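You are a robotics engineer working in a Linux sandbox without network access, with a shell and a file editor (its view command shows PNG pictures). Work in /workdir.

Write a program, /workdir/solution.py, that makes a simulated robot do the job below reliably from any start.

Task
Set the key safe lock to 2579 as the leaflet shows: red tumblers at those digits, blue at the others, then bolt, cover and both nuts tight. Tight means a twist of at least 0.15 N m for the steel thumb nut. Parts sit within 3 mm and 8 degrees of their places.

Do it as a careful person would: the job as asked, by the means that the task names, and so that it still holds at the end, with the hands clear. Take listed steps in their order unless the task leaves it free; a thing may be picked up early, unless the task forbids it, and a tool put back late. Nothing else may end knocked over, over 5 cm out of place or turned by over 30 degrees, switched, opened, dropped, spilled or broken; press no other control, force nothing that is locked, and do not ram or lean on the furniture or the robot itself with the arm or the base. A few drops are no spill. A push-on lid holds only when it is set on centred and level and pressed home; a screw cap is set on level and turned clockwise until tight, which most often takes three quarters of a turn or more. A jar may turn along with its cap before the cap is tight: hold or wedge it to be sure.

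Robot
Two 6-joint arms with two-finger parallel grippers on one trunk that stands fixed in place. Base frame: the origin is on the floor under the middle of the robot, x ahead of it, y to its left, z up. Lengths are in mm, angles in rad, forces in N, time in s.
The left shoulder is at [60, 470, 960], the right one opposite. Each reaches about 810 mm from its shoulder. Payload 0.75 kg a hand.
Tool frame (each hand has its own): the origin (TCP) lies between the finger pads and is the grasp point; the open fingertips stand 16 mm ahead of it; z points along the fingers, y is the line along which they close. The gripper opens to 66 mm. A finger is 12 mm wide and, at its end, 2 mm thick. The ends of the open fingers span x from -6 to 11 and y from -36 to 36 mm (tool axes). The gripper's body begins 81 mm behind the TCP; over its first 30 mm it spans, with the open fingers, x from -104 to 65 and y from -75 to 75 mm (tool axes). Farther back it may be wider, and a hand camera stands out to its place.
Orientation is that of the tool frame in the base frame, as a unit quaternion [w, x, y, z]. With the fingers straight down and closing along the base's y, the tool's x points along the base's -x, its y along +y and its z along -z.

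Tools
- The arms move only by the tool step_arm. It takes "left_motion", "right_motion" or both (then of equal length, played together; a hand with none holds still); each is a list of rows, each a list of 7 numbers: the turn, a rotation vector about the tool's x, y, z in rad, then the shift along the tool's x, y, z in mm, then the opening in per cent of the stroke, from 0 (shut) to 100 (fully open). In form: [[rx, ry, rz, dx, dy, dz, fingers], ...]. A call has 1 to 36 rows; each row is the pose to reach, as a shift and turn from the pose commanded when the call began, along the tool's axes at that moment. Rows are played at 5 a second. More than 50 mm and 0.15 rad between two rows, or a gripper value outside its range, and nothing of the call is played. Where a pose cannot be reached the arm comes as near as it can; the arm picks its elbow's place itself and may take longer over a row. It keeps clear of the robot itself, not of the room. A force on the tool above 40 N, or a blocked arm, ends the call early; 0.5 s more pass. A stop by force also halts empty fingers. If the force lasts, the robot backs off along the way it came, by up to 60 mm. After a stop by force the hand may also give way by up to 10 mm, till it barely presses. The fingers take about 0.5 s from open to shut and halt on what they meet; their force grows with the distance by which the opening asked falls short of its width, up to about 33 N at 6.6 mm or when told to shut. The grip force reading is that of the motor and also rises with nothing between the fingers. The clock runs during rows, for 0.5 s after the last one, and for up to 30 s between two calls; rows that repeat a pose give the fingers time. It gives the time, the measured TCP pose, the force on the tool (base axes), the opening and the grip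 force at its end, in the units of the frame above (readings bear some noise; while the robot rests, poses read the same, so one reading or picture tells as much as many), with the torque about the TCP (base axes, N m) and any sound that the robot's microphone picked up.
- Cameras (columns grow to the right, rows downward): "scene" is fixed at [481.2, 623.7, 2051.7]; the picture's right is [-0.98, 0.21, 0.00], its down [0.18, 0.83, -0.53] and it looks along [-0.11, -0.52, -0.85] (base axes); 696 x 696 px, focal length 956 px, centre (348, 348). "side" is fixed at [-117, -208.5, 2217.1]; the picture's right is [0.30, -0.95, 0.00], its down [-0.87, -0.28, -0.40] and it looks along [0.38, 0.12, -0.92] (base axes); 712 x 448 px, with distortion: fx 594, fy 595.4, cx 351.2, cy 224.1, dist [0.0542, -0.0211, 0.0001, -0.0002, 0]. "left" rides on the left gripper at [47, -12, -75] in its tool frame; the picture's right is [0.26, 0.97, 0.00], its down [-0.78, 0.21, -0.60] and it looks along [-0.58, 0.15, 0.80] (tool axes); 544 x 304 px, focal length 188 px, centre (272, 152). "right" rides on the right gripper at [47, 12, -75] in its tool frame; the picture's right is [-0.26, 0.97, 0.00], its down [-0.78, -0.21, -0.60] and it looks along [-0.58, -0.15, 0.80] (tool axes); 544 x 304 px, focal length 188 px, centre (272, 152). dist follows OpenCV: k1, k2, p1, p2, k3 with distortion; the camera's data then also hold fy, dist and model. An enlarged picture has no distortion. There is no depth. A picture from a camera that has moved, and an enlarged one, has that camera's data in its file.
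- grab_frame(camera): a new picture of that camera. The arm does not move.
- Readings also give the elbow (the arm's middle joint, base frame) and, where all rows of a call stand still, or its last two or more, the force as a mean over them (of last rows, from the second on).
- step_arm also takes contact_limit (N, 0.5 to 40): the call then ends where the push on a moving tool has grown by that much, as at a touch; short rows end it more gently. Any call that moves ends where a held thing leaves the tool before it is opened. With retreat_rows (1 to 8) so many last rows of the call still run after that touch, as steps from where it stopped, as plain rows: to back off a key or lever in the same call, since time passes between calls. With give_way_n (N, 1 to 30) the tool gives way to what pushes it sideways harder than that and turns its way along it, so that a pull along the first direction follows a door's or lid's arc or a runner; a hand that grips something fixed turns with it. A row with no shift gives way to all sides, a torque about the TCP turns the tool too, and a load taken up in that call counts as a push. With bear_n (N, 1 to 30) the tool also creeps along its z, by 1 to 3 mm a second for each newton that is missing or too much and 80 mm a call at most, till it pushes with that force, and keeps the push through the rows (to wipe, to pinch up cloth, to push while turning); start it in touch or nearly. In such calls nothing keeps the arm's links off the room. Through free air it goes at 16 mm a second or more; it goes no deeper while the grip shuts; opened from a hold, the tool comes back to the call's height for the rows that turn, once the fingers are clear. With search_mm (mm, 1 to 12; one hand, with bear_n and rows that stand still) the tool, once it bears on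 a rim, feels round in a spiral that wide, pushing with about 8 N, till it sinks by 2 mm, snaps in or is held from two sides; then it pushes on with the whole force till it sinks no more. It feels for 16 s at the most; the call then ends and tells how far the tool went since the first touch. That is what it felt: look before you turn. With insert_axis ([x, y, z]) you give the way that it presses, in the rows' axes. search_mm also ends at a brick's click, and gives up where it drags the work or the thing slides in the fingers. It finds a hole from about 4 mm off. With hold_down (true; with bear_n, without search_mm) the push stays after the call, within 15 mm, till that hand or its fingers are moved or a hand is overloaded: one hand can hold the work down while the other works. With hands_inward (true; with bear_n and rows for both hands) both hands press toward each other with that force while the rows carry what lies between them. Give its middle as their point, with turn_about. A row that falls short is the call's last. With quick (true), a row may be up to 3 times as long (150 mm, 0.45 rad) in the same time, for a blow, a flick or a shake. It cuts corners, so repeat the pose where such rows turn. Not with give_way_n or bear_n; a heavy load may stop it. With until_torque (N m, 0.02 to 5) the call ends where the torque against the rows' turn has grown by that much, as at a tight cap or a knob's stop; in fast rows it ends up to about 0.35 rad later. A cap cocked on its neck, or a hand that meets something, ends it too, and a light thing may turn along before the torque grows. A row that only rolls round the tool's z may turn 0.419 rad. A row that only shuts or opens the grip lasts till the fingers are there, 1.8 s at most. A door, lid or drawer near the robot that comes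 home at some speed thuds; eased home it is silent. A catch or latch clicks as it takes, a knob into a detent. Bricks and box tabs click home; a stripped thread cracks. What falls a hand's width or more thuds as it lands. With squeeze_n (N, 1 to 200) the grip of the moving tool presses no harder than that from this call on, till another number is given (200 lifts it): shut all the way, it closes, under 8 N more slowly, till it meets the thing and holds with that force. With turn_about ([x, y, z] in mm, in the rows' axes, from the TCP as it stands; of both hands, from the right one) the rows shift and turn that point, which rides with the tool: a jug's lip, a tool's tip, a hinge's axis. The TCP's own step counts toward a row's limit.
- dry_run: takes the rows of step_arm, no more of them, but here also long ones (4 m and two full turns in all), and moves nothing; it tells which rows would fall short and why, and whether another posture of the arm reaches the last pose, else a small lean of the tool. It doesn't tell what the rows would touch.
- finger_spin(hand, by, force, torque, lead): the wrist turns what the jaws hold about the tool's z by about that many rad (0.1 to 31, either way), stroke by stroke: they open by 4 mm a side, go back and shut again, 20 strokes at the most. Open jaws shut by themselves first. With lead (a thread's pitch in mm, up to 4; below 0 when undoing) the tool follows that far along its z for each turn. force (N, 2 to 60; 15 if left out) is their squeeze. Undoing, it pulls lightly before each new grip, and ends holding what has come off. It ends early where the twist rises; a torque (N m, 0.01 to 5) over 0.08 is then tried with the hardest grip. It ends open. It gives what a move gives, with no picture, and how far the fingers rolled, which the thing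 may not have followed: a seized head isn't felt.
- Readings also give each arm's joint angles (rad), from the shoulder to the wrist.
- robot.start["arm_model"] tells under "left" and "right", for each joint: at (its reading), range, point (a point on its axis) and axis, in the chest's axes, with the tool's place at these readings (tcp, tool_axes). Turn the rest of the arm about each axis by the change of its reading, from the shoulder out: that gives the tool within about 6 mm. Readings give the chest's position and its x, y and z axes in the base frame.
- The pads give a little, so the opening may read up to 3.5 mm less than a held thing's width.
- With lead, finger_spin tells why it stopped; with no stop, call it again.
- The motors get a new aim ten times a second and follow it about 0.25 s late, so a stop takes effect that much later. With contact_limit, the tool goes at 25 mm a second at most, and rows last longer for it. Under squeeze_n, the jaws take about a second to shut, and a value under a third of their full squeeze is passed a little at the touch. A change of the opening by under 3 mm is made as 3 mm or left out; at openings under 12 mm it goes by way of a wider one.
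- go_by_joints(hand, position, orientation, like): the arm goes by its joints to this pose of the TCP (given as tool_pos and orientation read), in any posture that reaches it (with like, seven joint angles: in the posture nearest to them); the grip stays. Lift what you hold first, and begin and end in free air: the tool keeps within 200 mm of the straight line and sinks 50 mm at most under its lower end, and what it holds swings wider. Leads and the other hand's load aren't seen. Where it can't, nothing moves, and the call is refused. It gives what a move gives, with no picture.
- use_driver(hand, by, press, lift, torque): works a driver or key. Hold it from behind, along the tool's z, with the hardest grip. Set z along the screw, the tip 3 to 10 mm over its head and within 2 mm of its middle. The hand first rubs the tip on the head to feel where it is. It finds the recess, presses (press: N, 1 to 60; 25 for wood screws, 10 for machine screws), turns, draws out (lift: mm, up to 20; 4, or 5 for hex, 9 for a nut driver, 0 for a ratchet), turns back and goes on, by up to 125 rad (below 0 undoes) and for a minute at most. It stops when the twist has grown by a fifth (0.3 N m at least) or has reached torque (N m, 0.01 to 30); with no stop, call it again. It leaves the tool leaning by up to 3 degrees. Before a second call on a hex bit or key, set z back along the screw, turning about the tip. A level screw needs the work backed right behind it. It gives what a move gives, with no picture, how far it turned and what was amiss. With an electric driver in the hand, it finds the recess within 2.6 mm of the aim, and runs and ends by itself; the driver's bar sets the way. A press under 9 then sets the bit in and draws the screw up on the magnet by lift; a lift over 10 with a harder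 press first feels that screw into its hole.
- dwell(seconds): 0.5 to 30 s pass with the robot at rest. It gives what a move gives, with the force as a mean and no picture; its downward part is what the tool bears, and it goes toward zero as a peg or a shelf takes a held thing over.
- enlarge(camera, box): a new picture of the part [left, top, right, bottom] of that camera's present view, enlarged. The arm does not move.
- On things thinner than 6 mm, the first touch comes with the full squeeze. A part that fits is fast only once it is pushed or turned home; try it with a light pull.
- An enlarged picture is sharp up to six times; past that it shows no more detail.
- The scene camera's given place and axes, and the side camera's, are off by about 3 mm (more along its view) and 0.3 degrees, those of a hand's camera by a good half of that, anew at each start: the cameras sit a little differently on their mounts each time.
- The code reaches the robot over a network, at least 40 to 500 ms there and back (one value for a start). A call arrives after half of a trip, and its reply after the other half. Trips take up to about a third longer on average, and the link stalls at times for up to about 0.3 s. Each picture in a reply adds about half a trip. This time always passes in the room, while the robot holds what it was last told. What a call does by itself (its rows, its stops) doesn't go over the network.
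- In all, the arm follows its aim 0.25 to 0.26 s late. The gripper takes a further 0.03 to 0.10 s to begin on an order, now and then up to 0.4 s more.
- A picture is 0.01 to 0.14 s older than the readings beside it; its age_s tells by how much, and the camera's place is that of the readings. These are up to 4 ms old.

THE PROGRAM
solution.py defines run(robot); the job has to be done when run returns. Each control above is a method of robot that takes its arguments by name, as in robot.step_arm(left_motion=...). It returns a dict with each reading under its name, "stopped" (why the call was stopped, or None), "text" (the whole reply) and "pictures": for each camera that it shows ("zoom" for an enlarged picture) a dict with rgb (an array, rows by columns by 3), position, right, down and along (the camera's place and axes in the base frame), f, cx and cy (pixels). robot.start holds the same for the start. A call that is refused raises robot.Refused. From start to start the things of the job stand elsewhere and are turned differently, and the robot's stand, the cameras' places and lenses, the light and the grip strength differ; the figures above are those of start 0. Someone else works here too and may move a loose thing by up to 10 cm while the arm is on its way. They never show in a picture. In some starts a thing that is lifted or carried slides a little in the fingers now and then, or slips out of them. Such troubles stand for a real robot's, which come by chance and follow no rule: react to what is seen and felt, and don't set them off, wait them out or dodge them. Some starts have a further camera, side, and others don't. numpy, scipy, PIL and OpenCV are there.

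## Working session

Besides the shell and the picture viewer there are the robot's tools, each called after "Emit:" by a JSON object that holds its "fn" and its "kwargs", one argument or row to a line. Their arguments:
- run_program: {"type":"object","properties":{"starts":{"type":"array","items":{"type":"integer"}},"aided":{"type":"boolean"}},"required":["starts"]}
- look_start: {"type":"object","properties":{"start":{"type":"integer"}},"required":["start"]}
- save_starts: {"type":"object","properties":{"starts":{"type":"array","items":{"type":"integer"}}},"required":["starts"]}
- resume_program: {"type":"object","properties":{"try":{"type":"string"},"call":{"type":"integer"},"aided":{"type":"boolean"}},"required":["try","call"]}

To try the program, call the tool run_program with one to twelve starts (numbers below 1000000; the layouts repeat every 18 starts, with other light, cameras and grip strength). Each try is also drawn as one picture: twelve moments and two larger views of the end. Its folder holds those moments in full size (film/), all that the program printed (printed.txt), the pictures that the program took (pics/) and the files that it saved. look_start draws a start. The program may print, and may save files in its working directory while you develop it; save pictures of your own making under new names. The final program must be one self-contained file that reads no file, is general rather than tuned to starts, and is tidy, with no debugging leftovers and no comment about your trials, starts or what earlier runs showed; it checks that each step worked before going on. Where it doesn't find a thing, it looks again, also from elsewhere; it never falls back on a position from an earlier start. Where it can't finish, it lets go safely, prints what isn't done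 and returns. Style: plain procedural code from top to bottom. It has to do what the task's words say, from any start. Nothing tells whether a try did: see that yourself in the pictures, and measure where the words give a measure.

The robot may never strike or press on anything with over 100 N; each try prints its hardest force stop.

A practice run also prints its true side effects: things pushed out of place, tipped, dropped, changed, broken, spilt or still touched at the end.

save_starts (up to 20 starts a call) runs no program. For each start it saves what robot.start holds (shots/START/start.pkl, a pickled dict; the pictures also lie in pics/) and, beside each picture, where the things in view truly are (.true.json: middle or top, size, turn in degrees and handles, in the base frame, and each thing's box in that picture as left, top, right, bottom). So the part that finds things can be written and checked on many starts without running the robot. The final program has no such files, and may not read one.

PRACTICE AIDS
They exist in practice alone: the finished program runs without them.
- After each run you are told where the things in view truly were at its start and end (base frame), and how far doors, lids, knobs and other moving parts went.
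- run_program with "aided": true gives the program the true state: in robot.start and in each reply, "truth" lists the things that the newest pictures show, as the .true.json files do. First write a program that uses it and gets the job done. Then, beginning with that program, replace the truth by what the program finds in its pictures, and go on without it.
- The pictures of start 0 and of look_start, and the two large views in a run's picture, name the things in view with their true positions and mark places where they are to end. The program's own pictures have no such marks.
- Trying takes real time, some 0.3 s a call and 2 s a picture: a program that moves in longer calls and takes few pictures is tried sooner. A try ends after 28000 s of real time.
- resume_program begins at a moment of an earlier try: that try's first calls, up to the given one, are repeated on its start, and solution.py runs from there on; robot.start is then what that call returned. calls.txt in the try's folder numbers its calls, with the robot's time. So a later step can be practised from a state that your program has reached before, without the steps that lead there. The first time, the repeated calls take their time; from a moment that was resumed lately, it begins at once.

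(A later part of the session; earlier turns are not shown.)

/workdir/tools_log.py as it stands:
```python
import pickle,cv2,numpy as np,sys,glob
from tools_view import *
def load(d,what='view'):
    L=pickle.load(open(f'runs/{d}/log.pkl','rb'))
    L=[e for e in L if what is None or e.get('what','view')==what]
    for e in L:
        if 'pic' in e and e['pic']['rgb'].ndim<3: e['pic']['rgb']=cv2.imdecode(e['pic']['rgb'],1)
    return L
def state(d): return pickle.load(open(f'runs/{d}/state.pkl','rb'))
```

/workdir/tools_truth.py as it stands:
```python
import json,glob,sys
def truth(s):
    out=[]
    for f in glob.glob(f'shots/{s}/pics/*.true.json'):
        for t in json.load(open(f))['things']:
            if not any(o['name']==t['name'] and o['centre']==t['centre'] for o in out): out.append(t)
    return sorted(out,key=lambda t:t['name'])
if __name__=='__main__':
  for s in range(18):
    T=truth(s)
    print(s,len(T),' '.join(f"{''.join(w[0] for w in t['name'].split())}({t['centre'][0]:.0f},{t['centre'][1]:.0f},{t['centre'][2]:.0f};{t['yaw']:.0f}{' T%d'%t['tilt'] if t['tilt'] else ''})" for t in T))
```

```bash
cd /workdir && cat > t29.py <<'E'
from dev import *
import glob,re
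for d in ('019_start11','019_start13'):
  for f in sorted(glob.glob('runs/%s/state_*.pkl'%d),key=lambda f:int(re.search(r'_(\d+)\.pkl',f).group(1))):
    s=pickle.load(open(f,'rb')); R=s['door'].frame[:3,:3]
    print(f,np.abs(R@R.T-np.eye(3)).max())
E
python t29.py; awk -F'[][ ]' '$2>=570 && $2<=660' runs/019_start13/trace.txt | cut -c1-200
```

```text
runs/019_start11/state_79.pkl 1.1102230246251565e-16
runs/019_start11/state_127.pkl 6.439293542825908e-15
runs/019_start11/state_178.pkl 8.26561041833429e-13
runs/019_start11/state_213.pkl 6.611378111642807e-12
runs/019_start11/state_239.pkl 6.611378111642807e-12
runs/019_start11/state_281.pkl 1.0578538045535879e-10
runs/019_start11/state_338.pkl 1.3540599863581804e-08
runs/019_start11/state_379.pkl 2.1665047944541271e-07
runs/019_start11/state_463.pkl 2.773051809445981e-05
runs/019_start11/state_519.pkl 0.0004435936207574098
runs/019_start11/state_599.pkl 0.10737266913569599
runs/019_start11/state_674.pkl 0.83754612917745
runs/019_start11/state_686.pkl 0.83754612917745
runs/019_start11/state_696.pkl 0.83754612917745
runs/019_start11/state_708.pkl 0.83754612917745
runs/019_start11/state_718.pkl 0.83754612917745
runs/019_start11/state_730.pkl 0.83754612917745
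runs/019_start11/state_740.pkl 0.83754612917745
runs/019_start11/state_752.pkl 0.83754612917745
runs/019_start11/state_762.pkl 0.83754612917745
runs/019_start11/state_774.pkl 0.83754612917745
runs/019_start11/state_784.pkl 0.83754612917745
runs/019_start13/state_80.pkl 2.220446049250313e-16
runs/019_start13/state_116.pkl 1.3322676295501878e-15
runs/019_start13/state_133.pkl 1.3322676295501878e-15
runs/019_start13/state_148.pkl 1.3322676295501878e-15
runs/019_start13/state_163.pkl 1.3322676295501878e-15
runs/019_start13/state_187.pkl 1.3322676295501878e-15
runs/019_start13/state_228.pkl 9.103828801926284e-15
runs/019_start13/state_259.pkl 9.103828801926284e-15
runs/019_start13/state_291.pkl 7.238654120556021e-14
runs/019_start13/state_318.pkl 7.238654120556021e-14
runs/019_start13/state_354.pkl 5.788702850395566e-13
runs/019_start13/state_381.pkl 5.788702850395566e-13
runs/019_start13/state_436.pkl 9.263922962077231e-12
runs/019_start13/state_468.pkl 7.41127159642474e-11
runs/019_start13/state_532.pkl 1.1858021231603288e-09
runs/019_start13/state_556.pkl 1.1858021231603288e-09
runs/019_start13/state_684.pkl 1.5178202428245413e-07
runs/019_start13/state_712.pkl 1.5178202428245413e-07
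runs/019_start13/state_760.pkl 1.2142604568499138e-06
runs/019_start13/state_791.pkl 9.714144687533732e-06
runs/019_start13/state_839.pkl 9.714144687533732e-06
runs/019_start13/state_856.pkl 9.714144687533732e-06
runs/019_start13/state_884.pkl 9.714144687533732e-06
runs/019_start13/state_922.pkl 0.00015543700842646224
runs/019_start13/state_937.pkl 0.00015543700842646224
runs/019_start13/state_969.pkl 0.0012441772931104378
runs/019_start13/state_1078.pkl 0.004977194991392153
runs/019_start13/state_1124.pkl 0.02005587361638006
runs/019_start13/state_1211.pkl 2.564979115996523
runs/019_start13/state_1260.pkl 11.719238478686883
runs/019_start13/state_1287.pkl 11.719238478686883
runs/019_start13/state_1345.pkl 161.10850719468957
runs/019_start13/state_1369.pkl 161.10850719468957
runs/019_start13/state_1389.pkl 161.10850719468957
runs/019_start13/state_1445.pkl 26397.93905322372
runs/019_start13/state_1458.pkl 26397.93905322372
runs/019_start13/state_1470.pkl 26397.93905322372
runs/019_start13/state_1483.pkl 26397.93905322372
runs/019_start13/state_1495.pkl 26397.93905322372
[570 1082s] shut [ -0.74  -1.17   2.01   6.75 -11.58   0.19] 11.0
[573 1087s] hold 0.93 47.11 [-0.22  0.06  0.21 -8.51  2.89 -2.23] 10.6
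[574 1087s] door 0.98 250.5 [-0.02  0.8  -0.73 -1.76  1.4   0.69]
[574 1087s] error [  0.58   1.23  25.45 -21.43  -2.97]
[575 1091s] settle 0 False [ 0.09  1.04  2.91  0.54 -2.06] 0.9 [  1.13 -10.69  32.2   -4.68 -16.53  -4.88]
[576 1093s] settle 1 True [-1.56 -1.14 -2.07  7.92 -1.06] -4.6 [  1.13 -10.69  32.2   -7.43  -4.59  -4.88]
[577 1096s] settle 2 True [ 1.32  1.68  7.86 -4.36  3.7 ] 0.4 [  1.13 -10.69  32.2   -7.32  -8.14  -3.18]
[578 1098s] settle 3 True [ 0.26 -0.79 -3.21  0.89 -1.93] 0.0 [  1.13 -10.69  32.2   -5.4  -14.54  -4.21]
[579 1101s] settle 4 True [-0.09  0.28  0.86  2.36  2.42] -3.4 [  1.13 -10.69  32.2   -6.06 -18.78  -3.34]
[580 1101s] hold 0.9 45.88 [ 0.04 -0.1  -0.27 -4.41 -3.44  1.26] 10.6
[581 1101s] door 1.0 259.26 [ 1.44  1.24 -0.21  1.16  3.17 -0.6 ]
[581 1101s] error [-1.54 -1.   -5.21 -4.02  1.49]
[582 1104s] settle 0 False [ 0.03 -0.92  1.36 -4.48  1.38] -0.7 [ 1.31  4.75 14.2  -4.37 -0.97 -0.64]
[583 1107s] settle 1 True [  3.     1.93  12.98 -15.77  -4.38] -7.9 [ 1.31  4.75 14.2  -2.44 -0.03 -2.28]
[584 1110s] settle 2 False [-1.83 -1.86  2.26  2.69 -1.81] -4.1 [ 2.14 22.75 -3.8  -3.89 17.97 -0.53]
[585 1113s] settle 3 False [ -2.84  -3.18 -10.53   6.99  -2.5 ] -7.5 [ 1.74 15.21 -2.89 -2.5   9.52 -2.49]
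[586 1117s] settle 4 False [-1.47 -1.33 -1.95  1.34  0.32] -6.3 [  1.52  17.82 -20.36  -2.09  16.4   -1.94]
[587 1121s] settle 5 False [-1.53 -1.18 -0.94  0.41  2.93] -0.1 [  1.2   35.77 -38.36  -1.6   32.97   0.74]
[588 1124s] settle 6 True [ 0.61  1.34 10.39 -7.74  1.44] -2.3 [  1.2   35.77 -38.36  -3.48  37.26   1.9 ]
[589 1126s] settle 7 True [ 0.68  1.57 12.07 -9.77  0.75] -9.7 [  1.2   35.77 -38.36  -4.35  52.49   3.22]
[590 1130s] settle 8 False [ -6.33  -6.09 -21.42  22.95  -1.55] -9.3 [  1.26  35.72 -56.07  -5.39  41.93   1.31]
[591 1134s] settle 9 False [-2.47 -3.33 -9.69  6.15 -2.44] -3.5 [  1.24  44.66 -74.07  -3.73  46.72   0.68]
[592 1137s] settle 10 True [ 0.82  0.35  5.32 -8.64  0.34] -9.9 [  1.24  44.66 -74.07  -2.2   49.36   1.61]
[593 1141s] settle 11 False [-3.33 -2.83 -4.88  9.58  1.09] -6.4 [  1.68  62.66 -92.07  -3.96  67.36   3.41]
[594 1141s] hold 0.87 41.04 [-0.15 -0.2  -0.9   3.77  2.88  0.02] 10.6
[595 1141s] door 0.96 226.22 [-1.2  -0.53 -0.98  2.51 -0.01  4.15]
[595 1141s] error [-2.44 -2.52 -5.43 18.54 -2.86]
[596 1144s] settle 0 True [ 2.05  2.35 13.38  0.65  2.96] -4.6 [  1.68  62.66 -92.07  -4.74  49.36   3.17]
[597 1146s] settle 1 False [ 0.86  0.32  0.44 -1.19 -0.62] -7.0 [  1.95  44.66 -74.07  -4.57  38.6    2.48]
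[598 1150s] settle 2 False [ 1.38  2.17  4.36 -4.58 -4.51] -1.8 [  1.27  26.66 -56.07  -4.73  20.6   -2.66]
[599 1153s] settle 3 True [ -5.7   -6.76 -32.89  25.62   0.74] -3.2 [  1.27  26.66 -56.07  -3.98   2.6   -2.99]
[600 1156s] settle 4 True [ -3.05  -3.03 -16.3   15.31  -1.03] -2.7 [  1.27  26.66 -56.07  -5.11 -10.22  -4.57]
[601 1158s] settle 5 True [-1.72 -1.74 -9.58  8.53  2.22] -3.5 [  1.27  26.66 -56.07  -5.     4.22  -2.45]
[602 1161s] settle 6 True [ 1.99  2.14  8.48 -9.23  2.5 ] -10.0 [  1.27  26.66 -56.07  -4.67  22.22   0.3 ]
[603 1165s] settle 7 False [ 1.57  1.84  6.1  -3.37 -3.07] 5.0 [  1.51  13.18 -38.07  -5.95   8.27  -2.53]
[604 1167s] settle 8 True [-1.3  -1.19 -7.09  9.39 -1.58] 2.7 [  1.51  13.18 -38.07  -6.79  -9.73  -5.04]
[605 1170s] settle 9 True [ -2.19  -3.38 -15.86  12.13   1.69] 4.0 [  1.51  13.18 -38.07  -4.44  -4.7   -3.2 ]
[606 1172s] settle 10 True [ 0.39  0.45  0.96  1.31 -1.04] -0.3 [  1.51  13.18 -38.07  -4.61   2.    -3.55]
[607 1175s] settle 11 True [ 1.14  1.16  3.31 -0.78  1.2 ] -1.0 [  1.51  13.18 -38.07  -5.18 -14.22  -4.05]
[608 1175s] hold 0.95 43.44 [-0.25 -0.06  0.28  1.76 10.72 -0.17] 10.6
[609 1175s] door 0.98 225.57 [ 0.58  0.37 -0.17 -4.78  2.84 -2.73]
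[609 1175s] error [ 0.51  0.78 22.64 -3.15  4.13]
[610 1178s] settle 0 False [  4.02   2.79  25.34 -25.42   2.53] 1.9 [  2.39  31.07 -56.07  -4.43   3.78   0.31]
[611 1181s] settle 1 False [  1.84   2.98  22.5  -20.03  -0.07] 0.6 [  1.9   49.07 -74.07  -4.69  21.78   1.36]
[612 1184s] settle 2 False [  0.58   0.4   13.68 -14.46  -0.9 ] -4.0 [  1.83  67.07 -92.07  -3.61  39.78   2.78]
[613 1186s] settle 3 False [-1.6  -1.26  5.06 -3.18 -5.14] -11.1 [   1.78   61.04 -100.94   -4.15   46.84   -0.2 ]
[614 1190s] settle 4 False [-1.38 -1.29  5.71 -3.7   1.5 ] -5.7 [   2.02   55.72 -100.04   -4.98   49.31    0.79]
[615 1194s] settle 5 False [-1.63 -1.69  4.97 -3.16 -0.82] -5.2 [   2.32   68.9  -118.04   -5.41   67.31    1.4 ]
[616 1198s] settle 6 False [-3.33 -3.6  -4.25  2.89 -2.1 ] -5.9 [   2.2    81.68 -136.04   -4.61   80.9     0.92]
[617 1202s] settle 7 False [-3.06 -4.52 -6.99  2.72 -1.95] -8.3 [   2.47   92.91 -154.04   -2.57   94.2     1.29]
[618 1206s] settle 8 False [ -4.82  -4.85 -11.92   7.52   0.68] -6.6 [   1.68   98.75 -172.04   -0.72   96.08    1.6 ]
[619 1210s] settle 9 False [-4.76 -3.34 -3.23  7.38  0.93] -4.5 [   1.28  116.75 -190.04   -2.35  114.08    2.13]
[620 1212s] settle 10 False [ -5.71  -5.97 -13.58  11.63   4.31] -12.3 [   1.11  130.2  -208.04   -1.54  126.9     5.41]
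[621 1216s] settle 11 False [ -6.39  -7.11 -14.51  15.3   -0.9 ] -12.8 [   1.7   148.2  -226.04   -1.76  144.9     6.45]
[622 1216s] hold 1.0 26.54 [-0.59 -0.08 -0.32 -0.02 37.98  2.56] 10.6
[623 1216s] door 0.98 206.44 [-0.86 -0.82 -0.86  3.37 -2.17  2.33]
[623 1216s] error [-5.65 -6.27 14.03 21.68 -6.37]
[624 1220s] settle 0 False [ -9.18 -10.21 -21.21  19.35  -4.02] -11.8 [   1.94  166.2  -244.04   -1.3   154.98    4.66]
[625 1224s] settle 1 False [ -9.78 -10.62 -21.27  19.25   1.94] -11.8 [   2.02  184.2  -262.04   -0.71  172.98    6.56]
[626 1228s] settle 2 False [-11.55 -12.05 -21.86  22.37   1.1 ] -12.6 [   2.24  202.2  -280.04   -1.15  190.98    8.2 ]
[627 1232s] settle 3 False [-12.42 -13.36 -21.9   22.34   0.1 ] -12.5 [   2.72  220.2  -298.04   -1.47  208.98    9.84]
[628 1236s] settle 4 False [-13.95 -14.08 -29.2   29.41  -2.88] -12.4 [   2.58  238.2  -316.04   -1.94  226.98    8.76]
[629 1240s] settle 5 False [-15.73 -16.17 -35.04  34.95  -2.61] -13.5 [   2.6   256.2  -334.04   -2.4   244.98    8.05]
[630 1244s] settle 6 False [-16.78 -18.24 -39.64  33.68  -0.81] -17.7 [   2.31  274.2  -352.04   -0.28  262.98    8.95]
[631 1247s] settle 7 False [-18.62 -20.09 -44.87  41.45  -0.48] -22.5 [   2.46  292.2  -370.04    0.59  280.98   10.14]
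[632 1251s] !! step_arm stopped in row 16 (right hand): the force on the tool passed its limit at 40 N (the readings are from after the stop); the commanded pose is now the measured one []
[633 1251s] hold 0.73 20.02 [-0.65 -0.21 -0.65 -5.92 14.27  0.28] 11.0
[633 1251s] hold 0.9 53.95 [  0.16  -0.42 -11.86  -6.29 119.69  -1.4 ] 11.0
[634 1251s] door 0.8 159.08 [-1.16 -0.52 -1.3   1.66 -5.04  0.64]
[634 1251s] error [-18.91 -19.03  56.2   60.73  -5.42]
[635 1256s] settle 0 False [-11.92 -11.92   8.94 -10.67   1.74] -0.8 [ -1.42  18.   -18.     0.86  16.19  -1.07]
[636 1258s] settle 1 False [-14.9  -12.63   2.96  -1.42   5.45] -9.5 [ -4.06  35.53 -36.    -0.09  33.86  -1.73]
[637 1262s] settle 2 False [-16.14 -13.9   -1.73   5.83   0.66] -11.4 [ -6.18  48.98 -54.    -2.52  44.54  -4.8 ]
[638 1266s] settle 3 False [-15.61 -15.51  -1.69   6.02   6.78] -12.6 [ -6.82  66.98 -72.    -5.01  62.54  -3.66]
[639 1270s] settle 4 False [-16.3  -17.35  -8.75   6.89   2.71] -12.7 [ -7.6   84.98 -90.    -5.21  80.54  -4.75]
[640 1274s] settle 5 False [-16.29 -19.44 -18.95  16.9   -1.5 ] -12.5 [  -6.7    93.23 -108.     -5.03   75.96   -4.43]
[641 1278s] settle 6 False [-15.7  -15.63  -8.49   7.18   3.06] -12.7 [  -8.12   95.68 -126.     -4.74   73.87   -3.8 ]
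[642 1282s] settle 7 False [-15.85 -14.66   0.27   3.97   4.1 ] -13.0 [  -9.55  113.68 -144.     -7.35   91.87   -5.27]
[643 1285s] settle 8 False [-15.92 -15.98  -5.32   3.49  -0.05] -13.1 [ -11.    131.68 -162.     -7.58  109.87   -8.67]
[644 1289s] settle 9 False [-16.26 -18.3  -10.98   9.22   5.4 ] -13.2 [ -11.07  149.68 -180.     -7.71  127.87   -7.31]
[645 1293s] settle 10 False [-16.35 -20.34 -18.25  13.32   2.26] -13.1 [ -10.15  167.68 -198.     -6.59  145.87   -6.12]
[646 1297s] settle 11 False [-17.09 -22.26 -19.3   16.83  -0.35] -13.5 [  -7.98  185.68 -216.     -6.94  163.87   -6.31]
[648 1301s] hold 0.98 56.37 [-0.33 -0.01 -0.78  4.37 48.09  6.25] 10.6
[649 1305s] settle 0 False [ 24.2   10.83 -65.82  66.37 -24.06] -11.0 [  -2.17  167.68 -198.     -4.79  145.87   -2.43]
[650 1309s] settle 1 False [ 21.72  12.82 -57.03  59.5  -20.12] -8.8 [   0.09  149.68 -180.     -4.2   127.87   -0.54]
[651 1313s] settle 2 False [ 20.22  13.96 -44.36  46.96 -17.22] -5.8 [   0.42  131.68 -162.     -4.5   109.87   -0.55]
[652 1317s] settle 3 False [ 19.37  13.28 -35.12  35.11 -12.9 ] -4.1 [   0.66  113.68 -144.     -4.05   91.87   -0.13]
[653 1319s] settle 4 False [ 18.21  12.91 -27.42  28.4  -11.02] -8.6 [   0.88   95.68 -126.     -4.32   73.87    0.39]
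[654 1323s] settle 5 False [ 17.26  11.73 -20.72  19.61 -10.29] 1.1 [   1.54   77.68 -108.     -3.97   55.87    0.19]
[655 1326s] settle 6 False [ 15.81  11.49 -15.18  11.47  -5.69] -3.8 [  0.92  59.68 -90.    -2.69  37.87  -0.13]
[656 1329s] settle 7 False [14.93 11.32 -3.65  0.35 -4.77] -6.2 [  0.42  41.68 -72.    -2.1   20.68  -1.34]
[657 1333s] settle 8 False [12.25 10.15  6.04 -0.88 -2.3 ] 7.1 [  1.05  24.54 -54.    -5.39  11.46   0.48]
[658 1335s] settle 9 False [ 11.21   7.24   5.07 -12.44  -1.92] 2.4 [  1.61   8.38 -36.    -3.1   10.96  -0.96]
[659 1338s] settle 10 False [ 6.14  4.54  2.55 -4.82  1.54] -0.6 [  1.56  -4.53 -19.56  -2.57   9.39  -0.08]
[660 1340s] settle 11 False [1.51 1.45 2.56 1.7  1.04] -1.2 [  2.24  -9.99 -14.37  -4.58   8.18   2.23]
[660 1340s] lower 16.8 -1.4 [ 372.45 -234.08] [5.5, 3.4, -1.9]
```

```bash
cd /workdir && awk -F'[][ ]' '$2>=975 && $2<=1050' runs/019_start13/trace.txt | cut -c1-200;  awk -F'[][ ]' '$2>=1096 && $2<=1202' runs/019_start13/trace.txt | cut -c1-200
```

```text
[975 1969s] home red tumbler at 2 0.88 127.48 [ 0.42 -0.13 -0.51  0.51  5.31 -1.74] [0.91]
[975 1969s] home red tumbler at 5 0.98 154.26 [-0.06 -0.35 -0.68  4.28 -1.07 -1.17] [0.91]
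[975 1969s] home red tumbler at 7 0.97 127.48 [-0.34  0.26 -0.37 -4.82 -4.43  0.36] [0.91]
[975 1969s] home red tumbler at 9 1.0 150.61 [-0.27  0.04 -0.64 -0.67 -1.97  1.2 ] [0.91]
[975 1969s] home blue tumbler at 1 0.96 138.43 [-0.34 -0.05 -0.59 -1.1  -5.4  -0.49] [0.82]
[975 1969s] home blue tumbler at 3 0.9 150.61 [-0.28  0.1  -0.54 -0.56 -2.78 -1.18] [0.91]
[975 1969s] home blue tumbler at 4 0.96 155.51 [-0.33  0.03 -0.75  0.46 -3.53  0.62] [0.91]
[975 1969s] home blue tumbler at 6 1.0 132.35 [ 0.02  0.47 -0.39 -8.47  0.66  1.33] [0.84]
[975 1969s] home blue tumbler at 8 1.0 149.39 [-0.31  0.18 -0.47 -2.46 -4.06  0.52] [0.91]
[975 1969s] home blue tumbler at 0 0.99 149.39 [ 0.36 -0.03 -0.58  0.58  4.56  1.23] [0.91]
[975 1969s] home bolt 0.97 225.68 [-0.17 -0.36 -0.92  4.52 -0.46  4.08] [0.9]
[978 1979s] door 0.99 423.85 [-0.25  0.8  -1.27 -3.91 -2.21  0.48]
[978 1979s] plan cover right 14 2.63 True [   4.57 -205.63  -20.29] [ 0.24 10.21  9.  ]
[981 1984s] look cover 0.46 0.97 [-0.53 -0.78 -0.13] [ 0. -0.  1.]
[983 1988s] settle 0 False [-0.47  0.33  1.85  3.36  1.56] 1.0 [  3.92  13.02 -14.54  -9.18  10.58   5.91]
[983 1988s] lower 21.0 0.2 [ 469.39 -284.17] [-5.5, -3.2, 1.0]
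[984 1990s] lower 13.8 0.9 [ 469.87 -284.06] [-8.4, -3.2, 0.0]
[985 1991s] lower 5.5 0.7 [ 469.25 -284.2 ] [-6.8, -3.1, 0.4]
[986 1992s] lower 0.7 -0.8 [ 468.32 -284.36] [-14.7, -6.3, -2.0]
[987 1993s] shut [ 0.5  -0.33 -0.53  2.04  2.22 -0.78] 13.3
[990 1998s] hold 0.97 268.83 [ 0.52 -0.1   0.14 -0.03 -0.23  2.68] 13.3
[990 1998s] error [  0.16  -0.53  38.17 -42.61  -3.12]
[991 2001s] settle 0 False [-2.39 -3.02 -0.28 -6.53 -6.6 ] -17.1 [  3.36  31.02 -32.54  -6.2   28.58   2.85]
[992 2005s] settle 1 False [ -4.59  -4.25 -10.29   1.85  -1.48] -8.7 [  1.76  47.32 -50.54  -2.13  46.26   2.25]
[993 2009s] settle 2 False [ -6.28  -6.17 -11.06  11.89   0.45] -19.0 [  2.04  64.82 -68.54  -2.02  64.26   3.26]
[994 2013s] settle 3 False [ -8.09  -7.27 -16.6   17.53   1.81] -16.8 [  1.81  82.82 -86.54  -1.75  82.26   4.64]
[995 2016s] settle 4 False [ -9.3   -8.7  -22.67  22.     1.91] -24.7 [   1.47   98.64 -104.54   -0.54  100.26    6.28]
[996 2020s] settle 5 False [-11.5   -8.94 -25.25  27.03  -2.11] -26.1 [   0.09  116.64 -122.54   -0.38  118.26    4.12]
[997 2024s] settle 6 False [-14.05  -9.19 -29.44  33.81   0.76] -26.2 [  -2.58  134.64 -140.54   -1.21  136.26    2.04]
[998 2028s] settle 7 False [-15.56 -10.   -32.38  39.34   3.65] -26.2 [  -5.31  152.64 -158.54   -3.02  154.26    1.29]
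[999 2032s] settle 8 False [-17.12 -10.75 -36.35  45.88   6.43] -26.5 [  -8.23  170.64 -176.54   -5.78  168.97    1.69]
[1000 2036s] settle 9 False [-18.14 -12.3  -40.15  49.4    3.74] -26.8 [ -10.75  188.64 -194.54   -8.29  186.68    0.97]
[1001 2039s] settle 10 False [-18.16 -12.56 -41.12  44.66   3.89] -27.1 [ -14.1   206.64 -212.54   -8.33  204.68    0.38]
[1002 2043s] settle 11 False [-18.52 -12.9  -39.49  48.55   5.43] -27.4 [ -16.45  224.64 -230.54  -10.73  222.68    0.93]
[1003 2043s] hold 0.92 272.48 [ -0.76   0.03  -0.76 -40.69  73.43   1.96] 13.7
[1003 2043s] error [-17.61 -12.11  33.18   9.28   2.36]
[1004 2046s] !! step_arm stopped in row 11 (right hand): the force on the tool passed its limit at 40 N (the readings are from after the stop); the commanded pose is now the measured one []
[1005 2046s] hold 0.93 266.98 [-0.61 -0.14  0.33  9.79 70.69 -8.13] 13.3
[1005 2046s] error [-27.34 -26.19  36.06  54.98   4.34]
[1006 2050s] settle 0 False [-18.7  -18.05  11.16 -12.91   1.8 ] -11.2 [-0.46 -1.29  0.73  0.65 -1.29  1.58]
[1007 2054s] settle 1 False [-17.44 -17.97  14.65 -16.52  -0.25] -8.4 [  0.01  13.47 -17.27   0.5   13.25   1.19]
[1008 2058s] settle 2 False [-19.33 -18.88   7.95  -9.94  -1.15] -9.8 [ -0.28  13.59 -16.55   1.23   9.32   1.41]
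[1009 2062s] settle 3 False [-17.93 -18.92  14.13 -18.11  -1.87] -25.9 [  0.22  31.59 -34.55   0.8   27.32  -2.22]
[1010 2066s] settle 4 False [-19.45 -19.51   7.37  -7.25  -0.4 ] -18.3 [  0.69  22.18 -33.82   0.75  22.09  -0.98]
[1011 2070s] settle 5 False [-19.19 -17.78  13.49 -13.18   1.01] -13.2 [  0.04  40.18 -51.82  -0.89  40.09  -3.1 ]
[1012 2074s] settle 6 False [-20.29 -19.99   4.98  -8.16   0.53] -17.7 [ -0.36  58.18 -69.82  -0.77  58.09  -4.53]
[1013 2078s] settle 7 False [-22.67 -22.    -3.22   1.87   0.91] -25.7 [ -0.74  72.78 -87.82  -1.23  76.09  -5.61]
[1014 2082s] settle 8 False [-24.08 -23.11  -9.25  10.93  -1.2 ] -21.1 [  -0.76   78.21 -105.82   -2.23   75.46   -6.1 ]
[1015 2086s] settle 9 False [-21.8  -22.66  -1.63  -0.03  -1.65] -25.9 [   0.05   96.21 -123.82   -2.92   93.46   -8.19]
[1016 2090s] settle 10 False [-24.36 -23.8  -11.99   7.17  -3.58] -25.5 [  -0.74  113.88 -141.82   -2.    110.18  -11.7 ]
[1017 2093s] settle 11 False [-25.64 -24.14 -13.44  14.59   1.52] -25.5 [  -1.32  128.26 -159.82   -3.1   120.41  -12.06]
[1018 2093s] hold 0.89 239.07 [ 1.52  0.12 -0.29 19.16 40.79  5.91] 13.3
[1018 2093s] error [-25.88 -21.78  27.04  32.57  -8.68]
[1019 2097s] settle 0 False [-27.53 -24.79 -11.5   14.48  -4.57] -25.8 [  -2.78  146.26 -177.82   -6.86  137.42  -19.21]
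[1020 2101s] settle 1 False [-28.66 -25.39 -14.54  20.46  -0.87] -25.8 [  -4.22  164.26 -195.82  -11.33  149.55  -23.72]
[1021 2105s] settle 2 False [-28.94 -25.76 -15.25  15.39  -0.09] -26.3 [  -6.67  182.26 -213.82  -14.25  167.55  -30.24]
[1022 2109s] settle 3 False [-30.01 -26.16 -17.91  15.33   1.45] -26.3 [ -10.16  200.26 -231.82  -16.32  185.55  -37.33]
[1023 2113s] settle 4 False [-32.1  -28.42 -22.94  28.89   7.46] -25.9 [ -12.21  218.26 -249.82  -21.25  203.55  -39.61]
[1024 2116s] settle 5 False [-32.49 -28.82 -25.74  28.59   6.11] -26.0 [ -14.76  236.26 -267.82  -25.    221.55  -42.9 ]
[1025 2120s] !! step_arm stopped in row 16 (right hand): the force on the tool passed its limit at 40 N (the readings are from after the stop); the commanded pose is now the measured one []
[1026 2120s] hold 0.9 261.3 [  0.51   0.05   0.2  -15.28  54.21  -3.26] 13.3
[1026 2120s] error [-33.6  -28.41  26.58  17.1   13.78]
[1027 2124s] settle 0 False [-23.98 -25.81  17.11 -18.58  -2.76] -12.3 [ 0.78  1.27  0.7   0.43 -0.41  0.12]
[1028 2128s] settle 1 False [-24.92 -25.45  18.24 -19.89   5.22] -26.2 [  0.24  19.27 -17.3   -1.77  17.59  -2.8 ]
[1029 2132s] settle 2 False [-25.4  -26.23  12.58 -13.99   1.39] -20.8 [  0.12  10.69 -16.61  -0.72  13.83  -0.25]
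[1030 2136s] settle 3 False [-25.73 -26.24  12.27 -14.51  -4.39] -13.2 [ -0.18  22.45 -34.61  -1.22  21.23  -3.88]
[1031 2140s] settle 4 False [-24.56 -26.53  15.08 -17.11  -1.35] -16.3 [  0.55  40.45 -52.61  -2.49  39.23  -6.92]
[1032 2144s] settle 5 False [-26.59 -26.41  11.57 -10.56   1.59] -20.1 [  0.08  50.04 -70.61  -4.34  50.96  -8.25]
[1033 2148s] settle 6 False [-27.3  -28.12   3.84  -5.92  -2.38] -20.6 [ -0.02  41.15 -69.91  -2.78  40.25  -6.67]
[1034 2152s] settle 7 False [-26.35 -26.35  13.7   -9.68   0.7 ] -14.2 [  0.2   55.61 -87.91  -5.9   50.46  -8.06]
[1035 2156s] settle 8 False [-25.75 -26.6   13.83 -16.33  -0.88] -26.1 [  -0.02   73.61 -105.91   -8.08   68.46  -13.81]
[1036 2160s] settle 9 False [-27.25 -28.21   7.98 -10.42   2.94] -26.1 [  -0.3    91.61 -123.91  -10.19   86.46  -17.72]
[1037 2163s] settle 10 False [-29.54 -28.45   0.45  -2.9    3.32] -25.7 [  -2.16  109.61 -141.91  -11.35  104.46  -20.46]
[1038 2167s] settle 11 False [-31.37 -28.69  -3.73   1.1    1.48] -25.6 [  -5.18  127.61 -159.91  -12.85  122.46  -25.46]
[1039 2167s] hold 0.98 265.49 [ 1.34  0.15 -0.52  6.86 24.06 -2.77] 13.3
[1039 2167s] error [-31.36 -26.77  20.07   8.68   1.89]
[1040 2171s] settle 0 False [-32.66 -29.3    0.93  -1.23   2.08] -26.0 [  -8.66  145.61 -177.91  -18.04  140.46  -35.92]
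[1041 2175s] settle 1 False [-34.21 -30.9   -4.49   7.82   9.49] -26.2 [ -11.79  163.61 -195.91  -23.72  158.46  -41.12]
[1042 2179s] settle 2 False [-35.59 -32.3  -12.79  10.32  10.64] -26.3 [ -15.98  181.61 -213.91  -26.83  176.46  -45.87]
[1043 2182s] settle 3 False [-36.63 -34.   -15.82  21.53  10.6 ] -26.4 [ -18.23  199.61 -231.91  -32.67  194.46  -48.08]
[1044 2186s] settle 4 False [-37.67 -35.76 -23.33  25.66   8.72] -26.2 [ -20.46  217.61 -249.91  -36.99  212.46  -50.48]
[1045 2190s] !! step_arm stopped in row 14 (right hand): the force on the tool passed its limit at 40 N (the readings are from after the stop); the commanded pose is now the measured one []
[1047 2194s] hold 0.98 276.8 [  0.68  -0.07   0.18   1.45  46.2  -11.83] 13.3
[1048 2197s] settle 0 False [-1.59 -0.8   7.79  3.97 -3.81] 4.3 [ 2.5   9.09 -4.28 -5.59  1.52  1.61]
[1049 2200s] settle 1 False [-0.59  0.97  1.73  1.75  1.41] 1.9 [ 1.74 11.66 -4.02 -7.23  1.    2.39]
[1049 2200s] lower 19.9 0.8 [ 486.09 -270.92] [1.3, 0.4, 2.6]
[1050 2201s] lower 13.0 1.6 [ 485.44 -271.17] [-3.9, -0.9, 1.2]
[1096 2294s] shut [-0.04 -0.82  0.86  3.32  3.36  2.03] 13.3
[1099 2300s] hold 0.99 265.65 [ 0.65 -0.12 -0.06 -0.75  0.32 -1.43] 13.3
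[1099 2300s] error [ -0.64  -1.15  36.88 -43.37   1.76]
[1100 2303s] settle 0 False [ 0.43 -1.65 -7.47 -0.39 -1.14] -1.3 [ 1.84  9.48 -0.64 -2.46 -4.04  1.96]
[1101 2306s] settle 1 True [-0.19 -0.67 -3.79  1.45 -1.12] -2.1 [ 1.84  9.48 -0.64 -0.95 -5.17  1.22]
[1102 2308s] settle 2 True [ 0.59  0.34  1.69 -0.61  0.39] -1.8 [ 1.84  9.48 -0.64 -1.65 -3.62  1.83]
[1103 2311s] settle 3 True [ 0.57  0.01  0.6  -2.77  0.46] -3.2 [ 1.84  9.48 -0.64  0.06 -0.23  1.96]
[1104 2313s] settle 4 True [-0.54 -0.21 -2.92  3.52  0.32] -1.7 [ 1.84  9.48 -0.64  0.09 -5.14  1.91]
[1105 2316s] settle 5 True [-0.38  0.64  2.87  0.25 -1.01] -4.1 [ 1.84  9.48 -0.64 -1.72 -0.57  1.04]
[1106 2318s] settle 6 True [ 0.27 -0.61 -0.92 -1.8  -1.  ] -4.4 [ 1.84  9.48 -0.64 -1.09 -0.56  0.97]
[1107 2321s] settle 7 True [-0.08  0.54  0.43 -0.35 -1.05] -4.4 [ 1.84  9.48 -0.64 -0.65 -2.63 -0.31]
[1108 2324s] settle 8 True [-0.47 -0.66 -2.8   2.64 -1.08] -4.2 [ 1.84  9.48 -0.64 -1.57 -4.38 -0.46]
[1109 2326s] settle 9 True [ 0.08 -0.4  -1.42 -1.25 -1.02] -4.0 [ 1.84  9.48 -0.64 -0.19 -3.27 -1.13]
[1110 2326s] hold 0.96 255.13 [ 0.7  -0.   -0.12  0.55 -5.1   0.8 ] 13.3
[1110 2326s] error [ 0.02  0.2  -6.7  -0.9  -1.83]
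[1110 2326s] lower 35.2 -2.0 [446.4  -95.46] None
[1111 2328s] lower 31.9 5.2 [446.79 -94.87] [-8.6, -8.1, -2.5]
[1112 2329s] lower 22.8 2.7 [446.29 -94.71] [-12.7, -10.1, -4.2]
[1113 2330s] lower 13.7 1.3 [445.9  -95.26] [-19.1, -17.3, -8.0]
[1114 2331s] lower 8.9 4.6 [446.04 -95.33] [-1.3, -1.9, 4.2]
[1115 2332s] lower 1.4 2.0 [445.85 -95.97] [-19.0, -17.1, -7.9]
[1116 2333s] lower 1.4 3.3 [445.85 -95.87] [-12.4, -10.2, -1.7]
[1117 2334s] lower 1.2 4.4 [446.29 -95.42] [0.3, -0.9, 7.0]
[1118 2334s] lower 0.7 5.3 [446.49 -95.32] [7.3, 6.5, 11.1]
[1118 2334s] entered 28.3
[1123 2340s] door 1.0 177.91 [ 0.34  0.02 -1.6  -0.29 -0.75 -0.98]
[1124 2340s] home cover 0.93 436.98 [-0.21 -0.43 -0.36  7.44 -2.65  4.91] [0.71]
[1124 2340s] CHECKPOINT left nut
[1124 2340s] plan nut right 22 3.75 True [-70.33 -69.38 -21.7 ] [-5.5  75.55 25.5 ]
[1129 2354s] look nut 0.54 0.8 [-0.01  0.85  0.22] [-0.  0.  1.]
[1131 2358s] settle 0 False [-0.05  0.04  1.29 -2.95  2.18] 2.5 [ 1.46 14.12 -2.63  0.55 -0.66 -0.67]
[1131 2358s] lower 22.5 1.3 [ 382.59 -175.35] [-2.6, -2.2, 0.8]
[1132 2360s] lower 16.3 3.7 [ 381.99 -175.9 ] [-3.3, -3.2, 2.9]
[1133 2361s] lower 7.6 3.1 [ 381.43 -176.44] [-3.0, -3.0, 2.6]
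[1134 2362s] lower 3.7 3.4 [ 381.2  -176.78] [-2.2, -2.4, 3.8]
[1135 2362s] lower 0.9 3.2 [ 380.82 -176.83] [-5.9, -5.6, 0.4]
[1136 2363s] lower 0.4 3.7 [ 380.88 -176.96] [-0.8, 0.4, 4.7]
[1137 2364s] shut [-0.39  0.59  0.06  0.79 -0.72 -2.72] 21.7
[1140 2370s] hold 0.88 80.32 [  0.24   0.02  -1.27   1.29 -25.15  -0.07] 21.7
[1141 2370s] door 1.0 170.56 [ 0.01 -1.04 -0.14  0.3  -1.11 -2.37]
[1141 2370s] error [ 0.28 -1.72  1.38 10.79 -2.81]
[1142 2373s] settle 0 False [-0.71  0.01  1.3  -1.53 -5.6 ] -5.4 [ 0.79 10.1  -5.68  0.82  0.43 -1.59]
[1143 2377s] settle 1 False [ 0.46  1.03  3.8  -3.1  -3.56] -1.4 [ 0.51  6.08 -1.12  0.63 -0.1  -0.9 ]
[1144 2380s] settle 2 True [-0.37 -0.83 -5.73 -0.68 -0.15] -0.9 [ 0.51  6.08 -1.12  2.23 -2.41 -0.82]
[1145 2382s] settle 3 True [-0.66 -0.09  0.8  -0.    2.64] -5.7 [ 0.51  6.08 -1.12 -0.13  0.68  0.87]
[1146 2386s] settle 4 False [-0.2  -0.64 -0.48 -2.81 -7.61] -3.1 [ 0.16  4.49 -4.39  1.51  1.57 -0.69]
[1147 2389s] settle 5 True [-0.18  0.53  3.06 -1.02 -1.58] -1.3 [ 0.16  4.49 -4.39 -0.33 -1.16 -1.62]
[1148 2392s] settle 6 True [-0.53 -0.42 -2.6  -0.57  0.58] 0.1 [ 0.16  4.49 -4.39  0.31 -3.35 -1.4 ]
[1149 2394s] settle 7 True [ 0.34 -0.55 -2.84 -4.95  2.4 ] -2.8 [ 0.16  4.49 -4.39  1.91 -2.63  0.45]
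[1150 2397s] settle 8 True [-0.14 -0.31  2.42 -3.46 -1.61] -4.1 [ 0.16  4.49 -4.39  1.05  1.52 -0.3 ]
[1151 2397s] hold 0.85 79.29 [  0.01  -0.03  -0.18   2.68 -10.28   0.58] 21.7
[1152 2397s] door 1.0 162.42 [ 1.99 -0.39  0.01  0.02 -0.34  1.22]
[1152 2397s] error [-2.17 -0.69  0.46  6.26 -3.11]
[1153 2400s] settle 0 True [ 0.3  -0.22 -1.97 -3.01  0.92] -1.5 [ 0.16  4.49 -4.39  2.74 -4.59  0.49]
[1154 2400s] hold 0.9 83.36 [ 0.25  0.   -0.25  2.91  9.63  0.33] 21.7
[1155 2400s] door 1.0 170.45 [-0.38 -2.02 -0.62 -0.17 -0.35  0.28]
[1155 2400s] error [ 1.01  0.36  4.02 -9.28  0.74]
[1156 2403s] settle 0 True [-0.6  -0.52  1.8  -4.25 -1.28] -3.8 [ 0.16  4.49 -4.39  2.94 -2.99 -0.55]
[1157 2406s] settle 1 True [ 0.51  0.19  0.84 -4.88  0.58] 1.4 [  0.16   4.49  -4.39   3.23 -10.63   0.33]
[1158 2408s] settle 2 True [-0.57 -1.48 -0.92 -1.74 -1.36] -1.7 [ 0.16  4.49 -4.39  3.28 -6.67 -0.04]
[1159 2411s] settle 3 True [ 0.61  1.35  6.75 -7.17 -1.04] 0.3 [ 0.16  4.49 -4.39  4.26 -8.11 -1.52]
[1160 2413s] settle 4 True [-0.44 -0.43  1.01 -2.75 -1.3 ] -1.3 [ 0.16  4.49 -4.39  3.34 -7.17 -2.1 ]
[1161 2416s] settle 5 True [ 0.15  0.28  6.43 -6.99  0.91] -3.7 [ 0.16  4.49 -4.39  2.8  -1.8  -1.82]
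[1162 2416s] hold 0.82 76.25 [ 0.16  0.   -0.2   3.99  4.37  0.42] 21.7
[1163 2416s] door 1.0 170.45 [-0.8  -2.69 -3.7   1.68 -3.76 -1.36]
[1163 2416s] error [ 1.42 -0.11  5.87 -1.87  2.36]
[1164 2419s] settle 0 True [0.29 0.68 6.96 3.13 2.45] 1.4 [ 0.16  4.49 -4.39  3.3  -2.81 -1.24]
[1165 2422s] settle 1 True [-0.29 -0.25  5.95  3.39 -0.05] -3.8 [ 0.16  4.49 -4.39  3.06  1.88 -1.88]
[1166 2422s] hold 0.8 74.33 [-0.06 -0.07  0.03  4.39 -3.84  1.05] 21.7
[1167 2422s] door 0.64 118.43 [ 1.26 -4.15 -6.68  4.37 -4.56 -0.62]
[1167 2422s] error [-1.2  -2.86  1.74 13.04  0.  ]
[1168 2425s] settle 0 False [  0.14  -0.98   7.92  -8.48 -30.3 ] -2.1 [ 1.22  0.78 -2.12  2.33 -1.03 -0.16]
[1169 2427s] settle 1 False [ -0.98  -0.09   5.58  -5.82 -32.32] 1.6 [ 0.77 -2.29  6.34  1.61 -9.14 -0.85]
[1170 2430s] settle 2 False [ -1.25   0.46   7.26 -11.04 -32.25] -0.7 [ -0.96  -4.27   7.84   2.73 -11.16  -2.92]
[1171 2432s] settle 3 False [  1.41  -0.01  14.13 -15.84 -29.31] 1.8 [ 0.09 -1.57  5.05  2.84 -5.7  -0.99]
[1172 2435s] settle 4 False [ -1.38  -0.4    6.07  -7.15 -32.14] 3.5 [ -0.61   0.73   7.     2.54 -10.04  -2.01]
[1173 2438s] settle 5 False [  0.09  -0.01  13.86 -13.21 -31.3 ] -0.5 [-0.27  2.82  1.05  1.79 -4.49 -2.11]
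[1174 2440s] settle 6 False [ -0.59   0.36  11.05 -12.96 -31.95] 0.1 [-1.15  4.09 -2.11  2.2  -1.73 -3.53]
[1175 2443s] settle 7 False [  0.58  -1.09   7.2  -10.96 -34.05] 3.5 [-0.31  6.08  0.18  3.14 -4.07 -4.1 ]
[1176 2445s] settle 8 False [ -0.49  -0.17  12.28 -11.16 -27.52] -1.8 [-0.09  6.9  -5.58  1.83 -0.09 -2.03]
[1177 2448s] settle 9 False [ -0.27   0.1    8.84 -10.13 -32.17] -0.5 [-0.35  4.14 -2.07  1.77 -2.58 -2.7 ]
[1178 2451s] settle 10 False [ -0.45   0.05   7.66 -11.24 -34.21] -0.9 [-1.17  1.3   0.61  2.85 -4.89 -5.01]
[1179 2453s] settle 11 False [  1.05  -0.55  10.7  -11.21 -27.67] -0.2 [ 0.33 -0.54  2.88  2.04 -5.22 -1.42]
[1180 2453s] hold 0.83 77.36 [ -0.24  -0.     0.14  -2.18 -10.79  -0.25] 21.7
[1181 2453s] door 0.2 45.45 [ 0.88  0.59 -1.01  1.78  1.07 -1.41]
[1184 2460s] hold 0.83 77.45 [ 0.   -0.   -0.16 -0.97 -3.35 -0.09] 21.7
[1185 2463s] settle 0 False [-0.95 -0.39  6.23 -1.72  2.05] 4.7 [ 1.09 10.67 -2.71 -0.06 -0.23  0.85]
[1185 2463s] lower 22.7 3.0 [ 378.05 -223.57] [-6.1, -4.9, -0.8]
[1186 2464s] lower 14.8 2.8 [ 377.38 -224.24] [-7.1, -5.7, -0.7]
[1187 2465s] lower 8.6 4.6 [ 376.95 -224.54] [-3.4, -3.4, 2.5]
[1188 2466s] lower 3.6 5.1 [ 376.14 -225.11] [-4.4, -2.2, 2.5]
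[1189 2467s] lower 3.6 7.1 [ 376.24 -225.11] [-7.3, -6.1, 4.4]
[1202 2493s] found nut 0.59 [ -73.22 -107.49  -21.74] [-0.  0.  1.]
```

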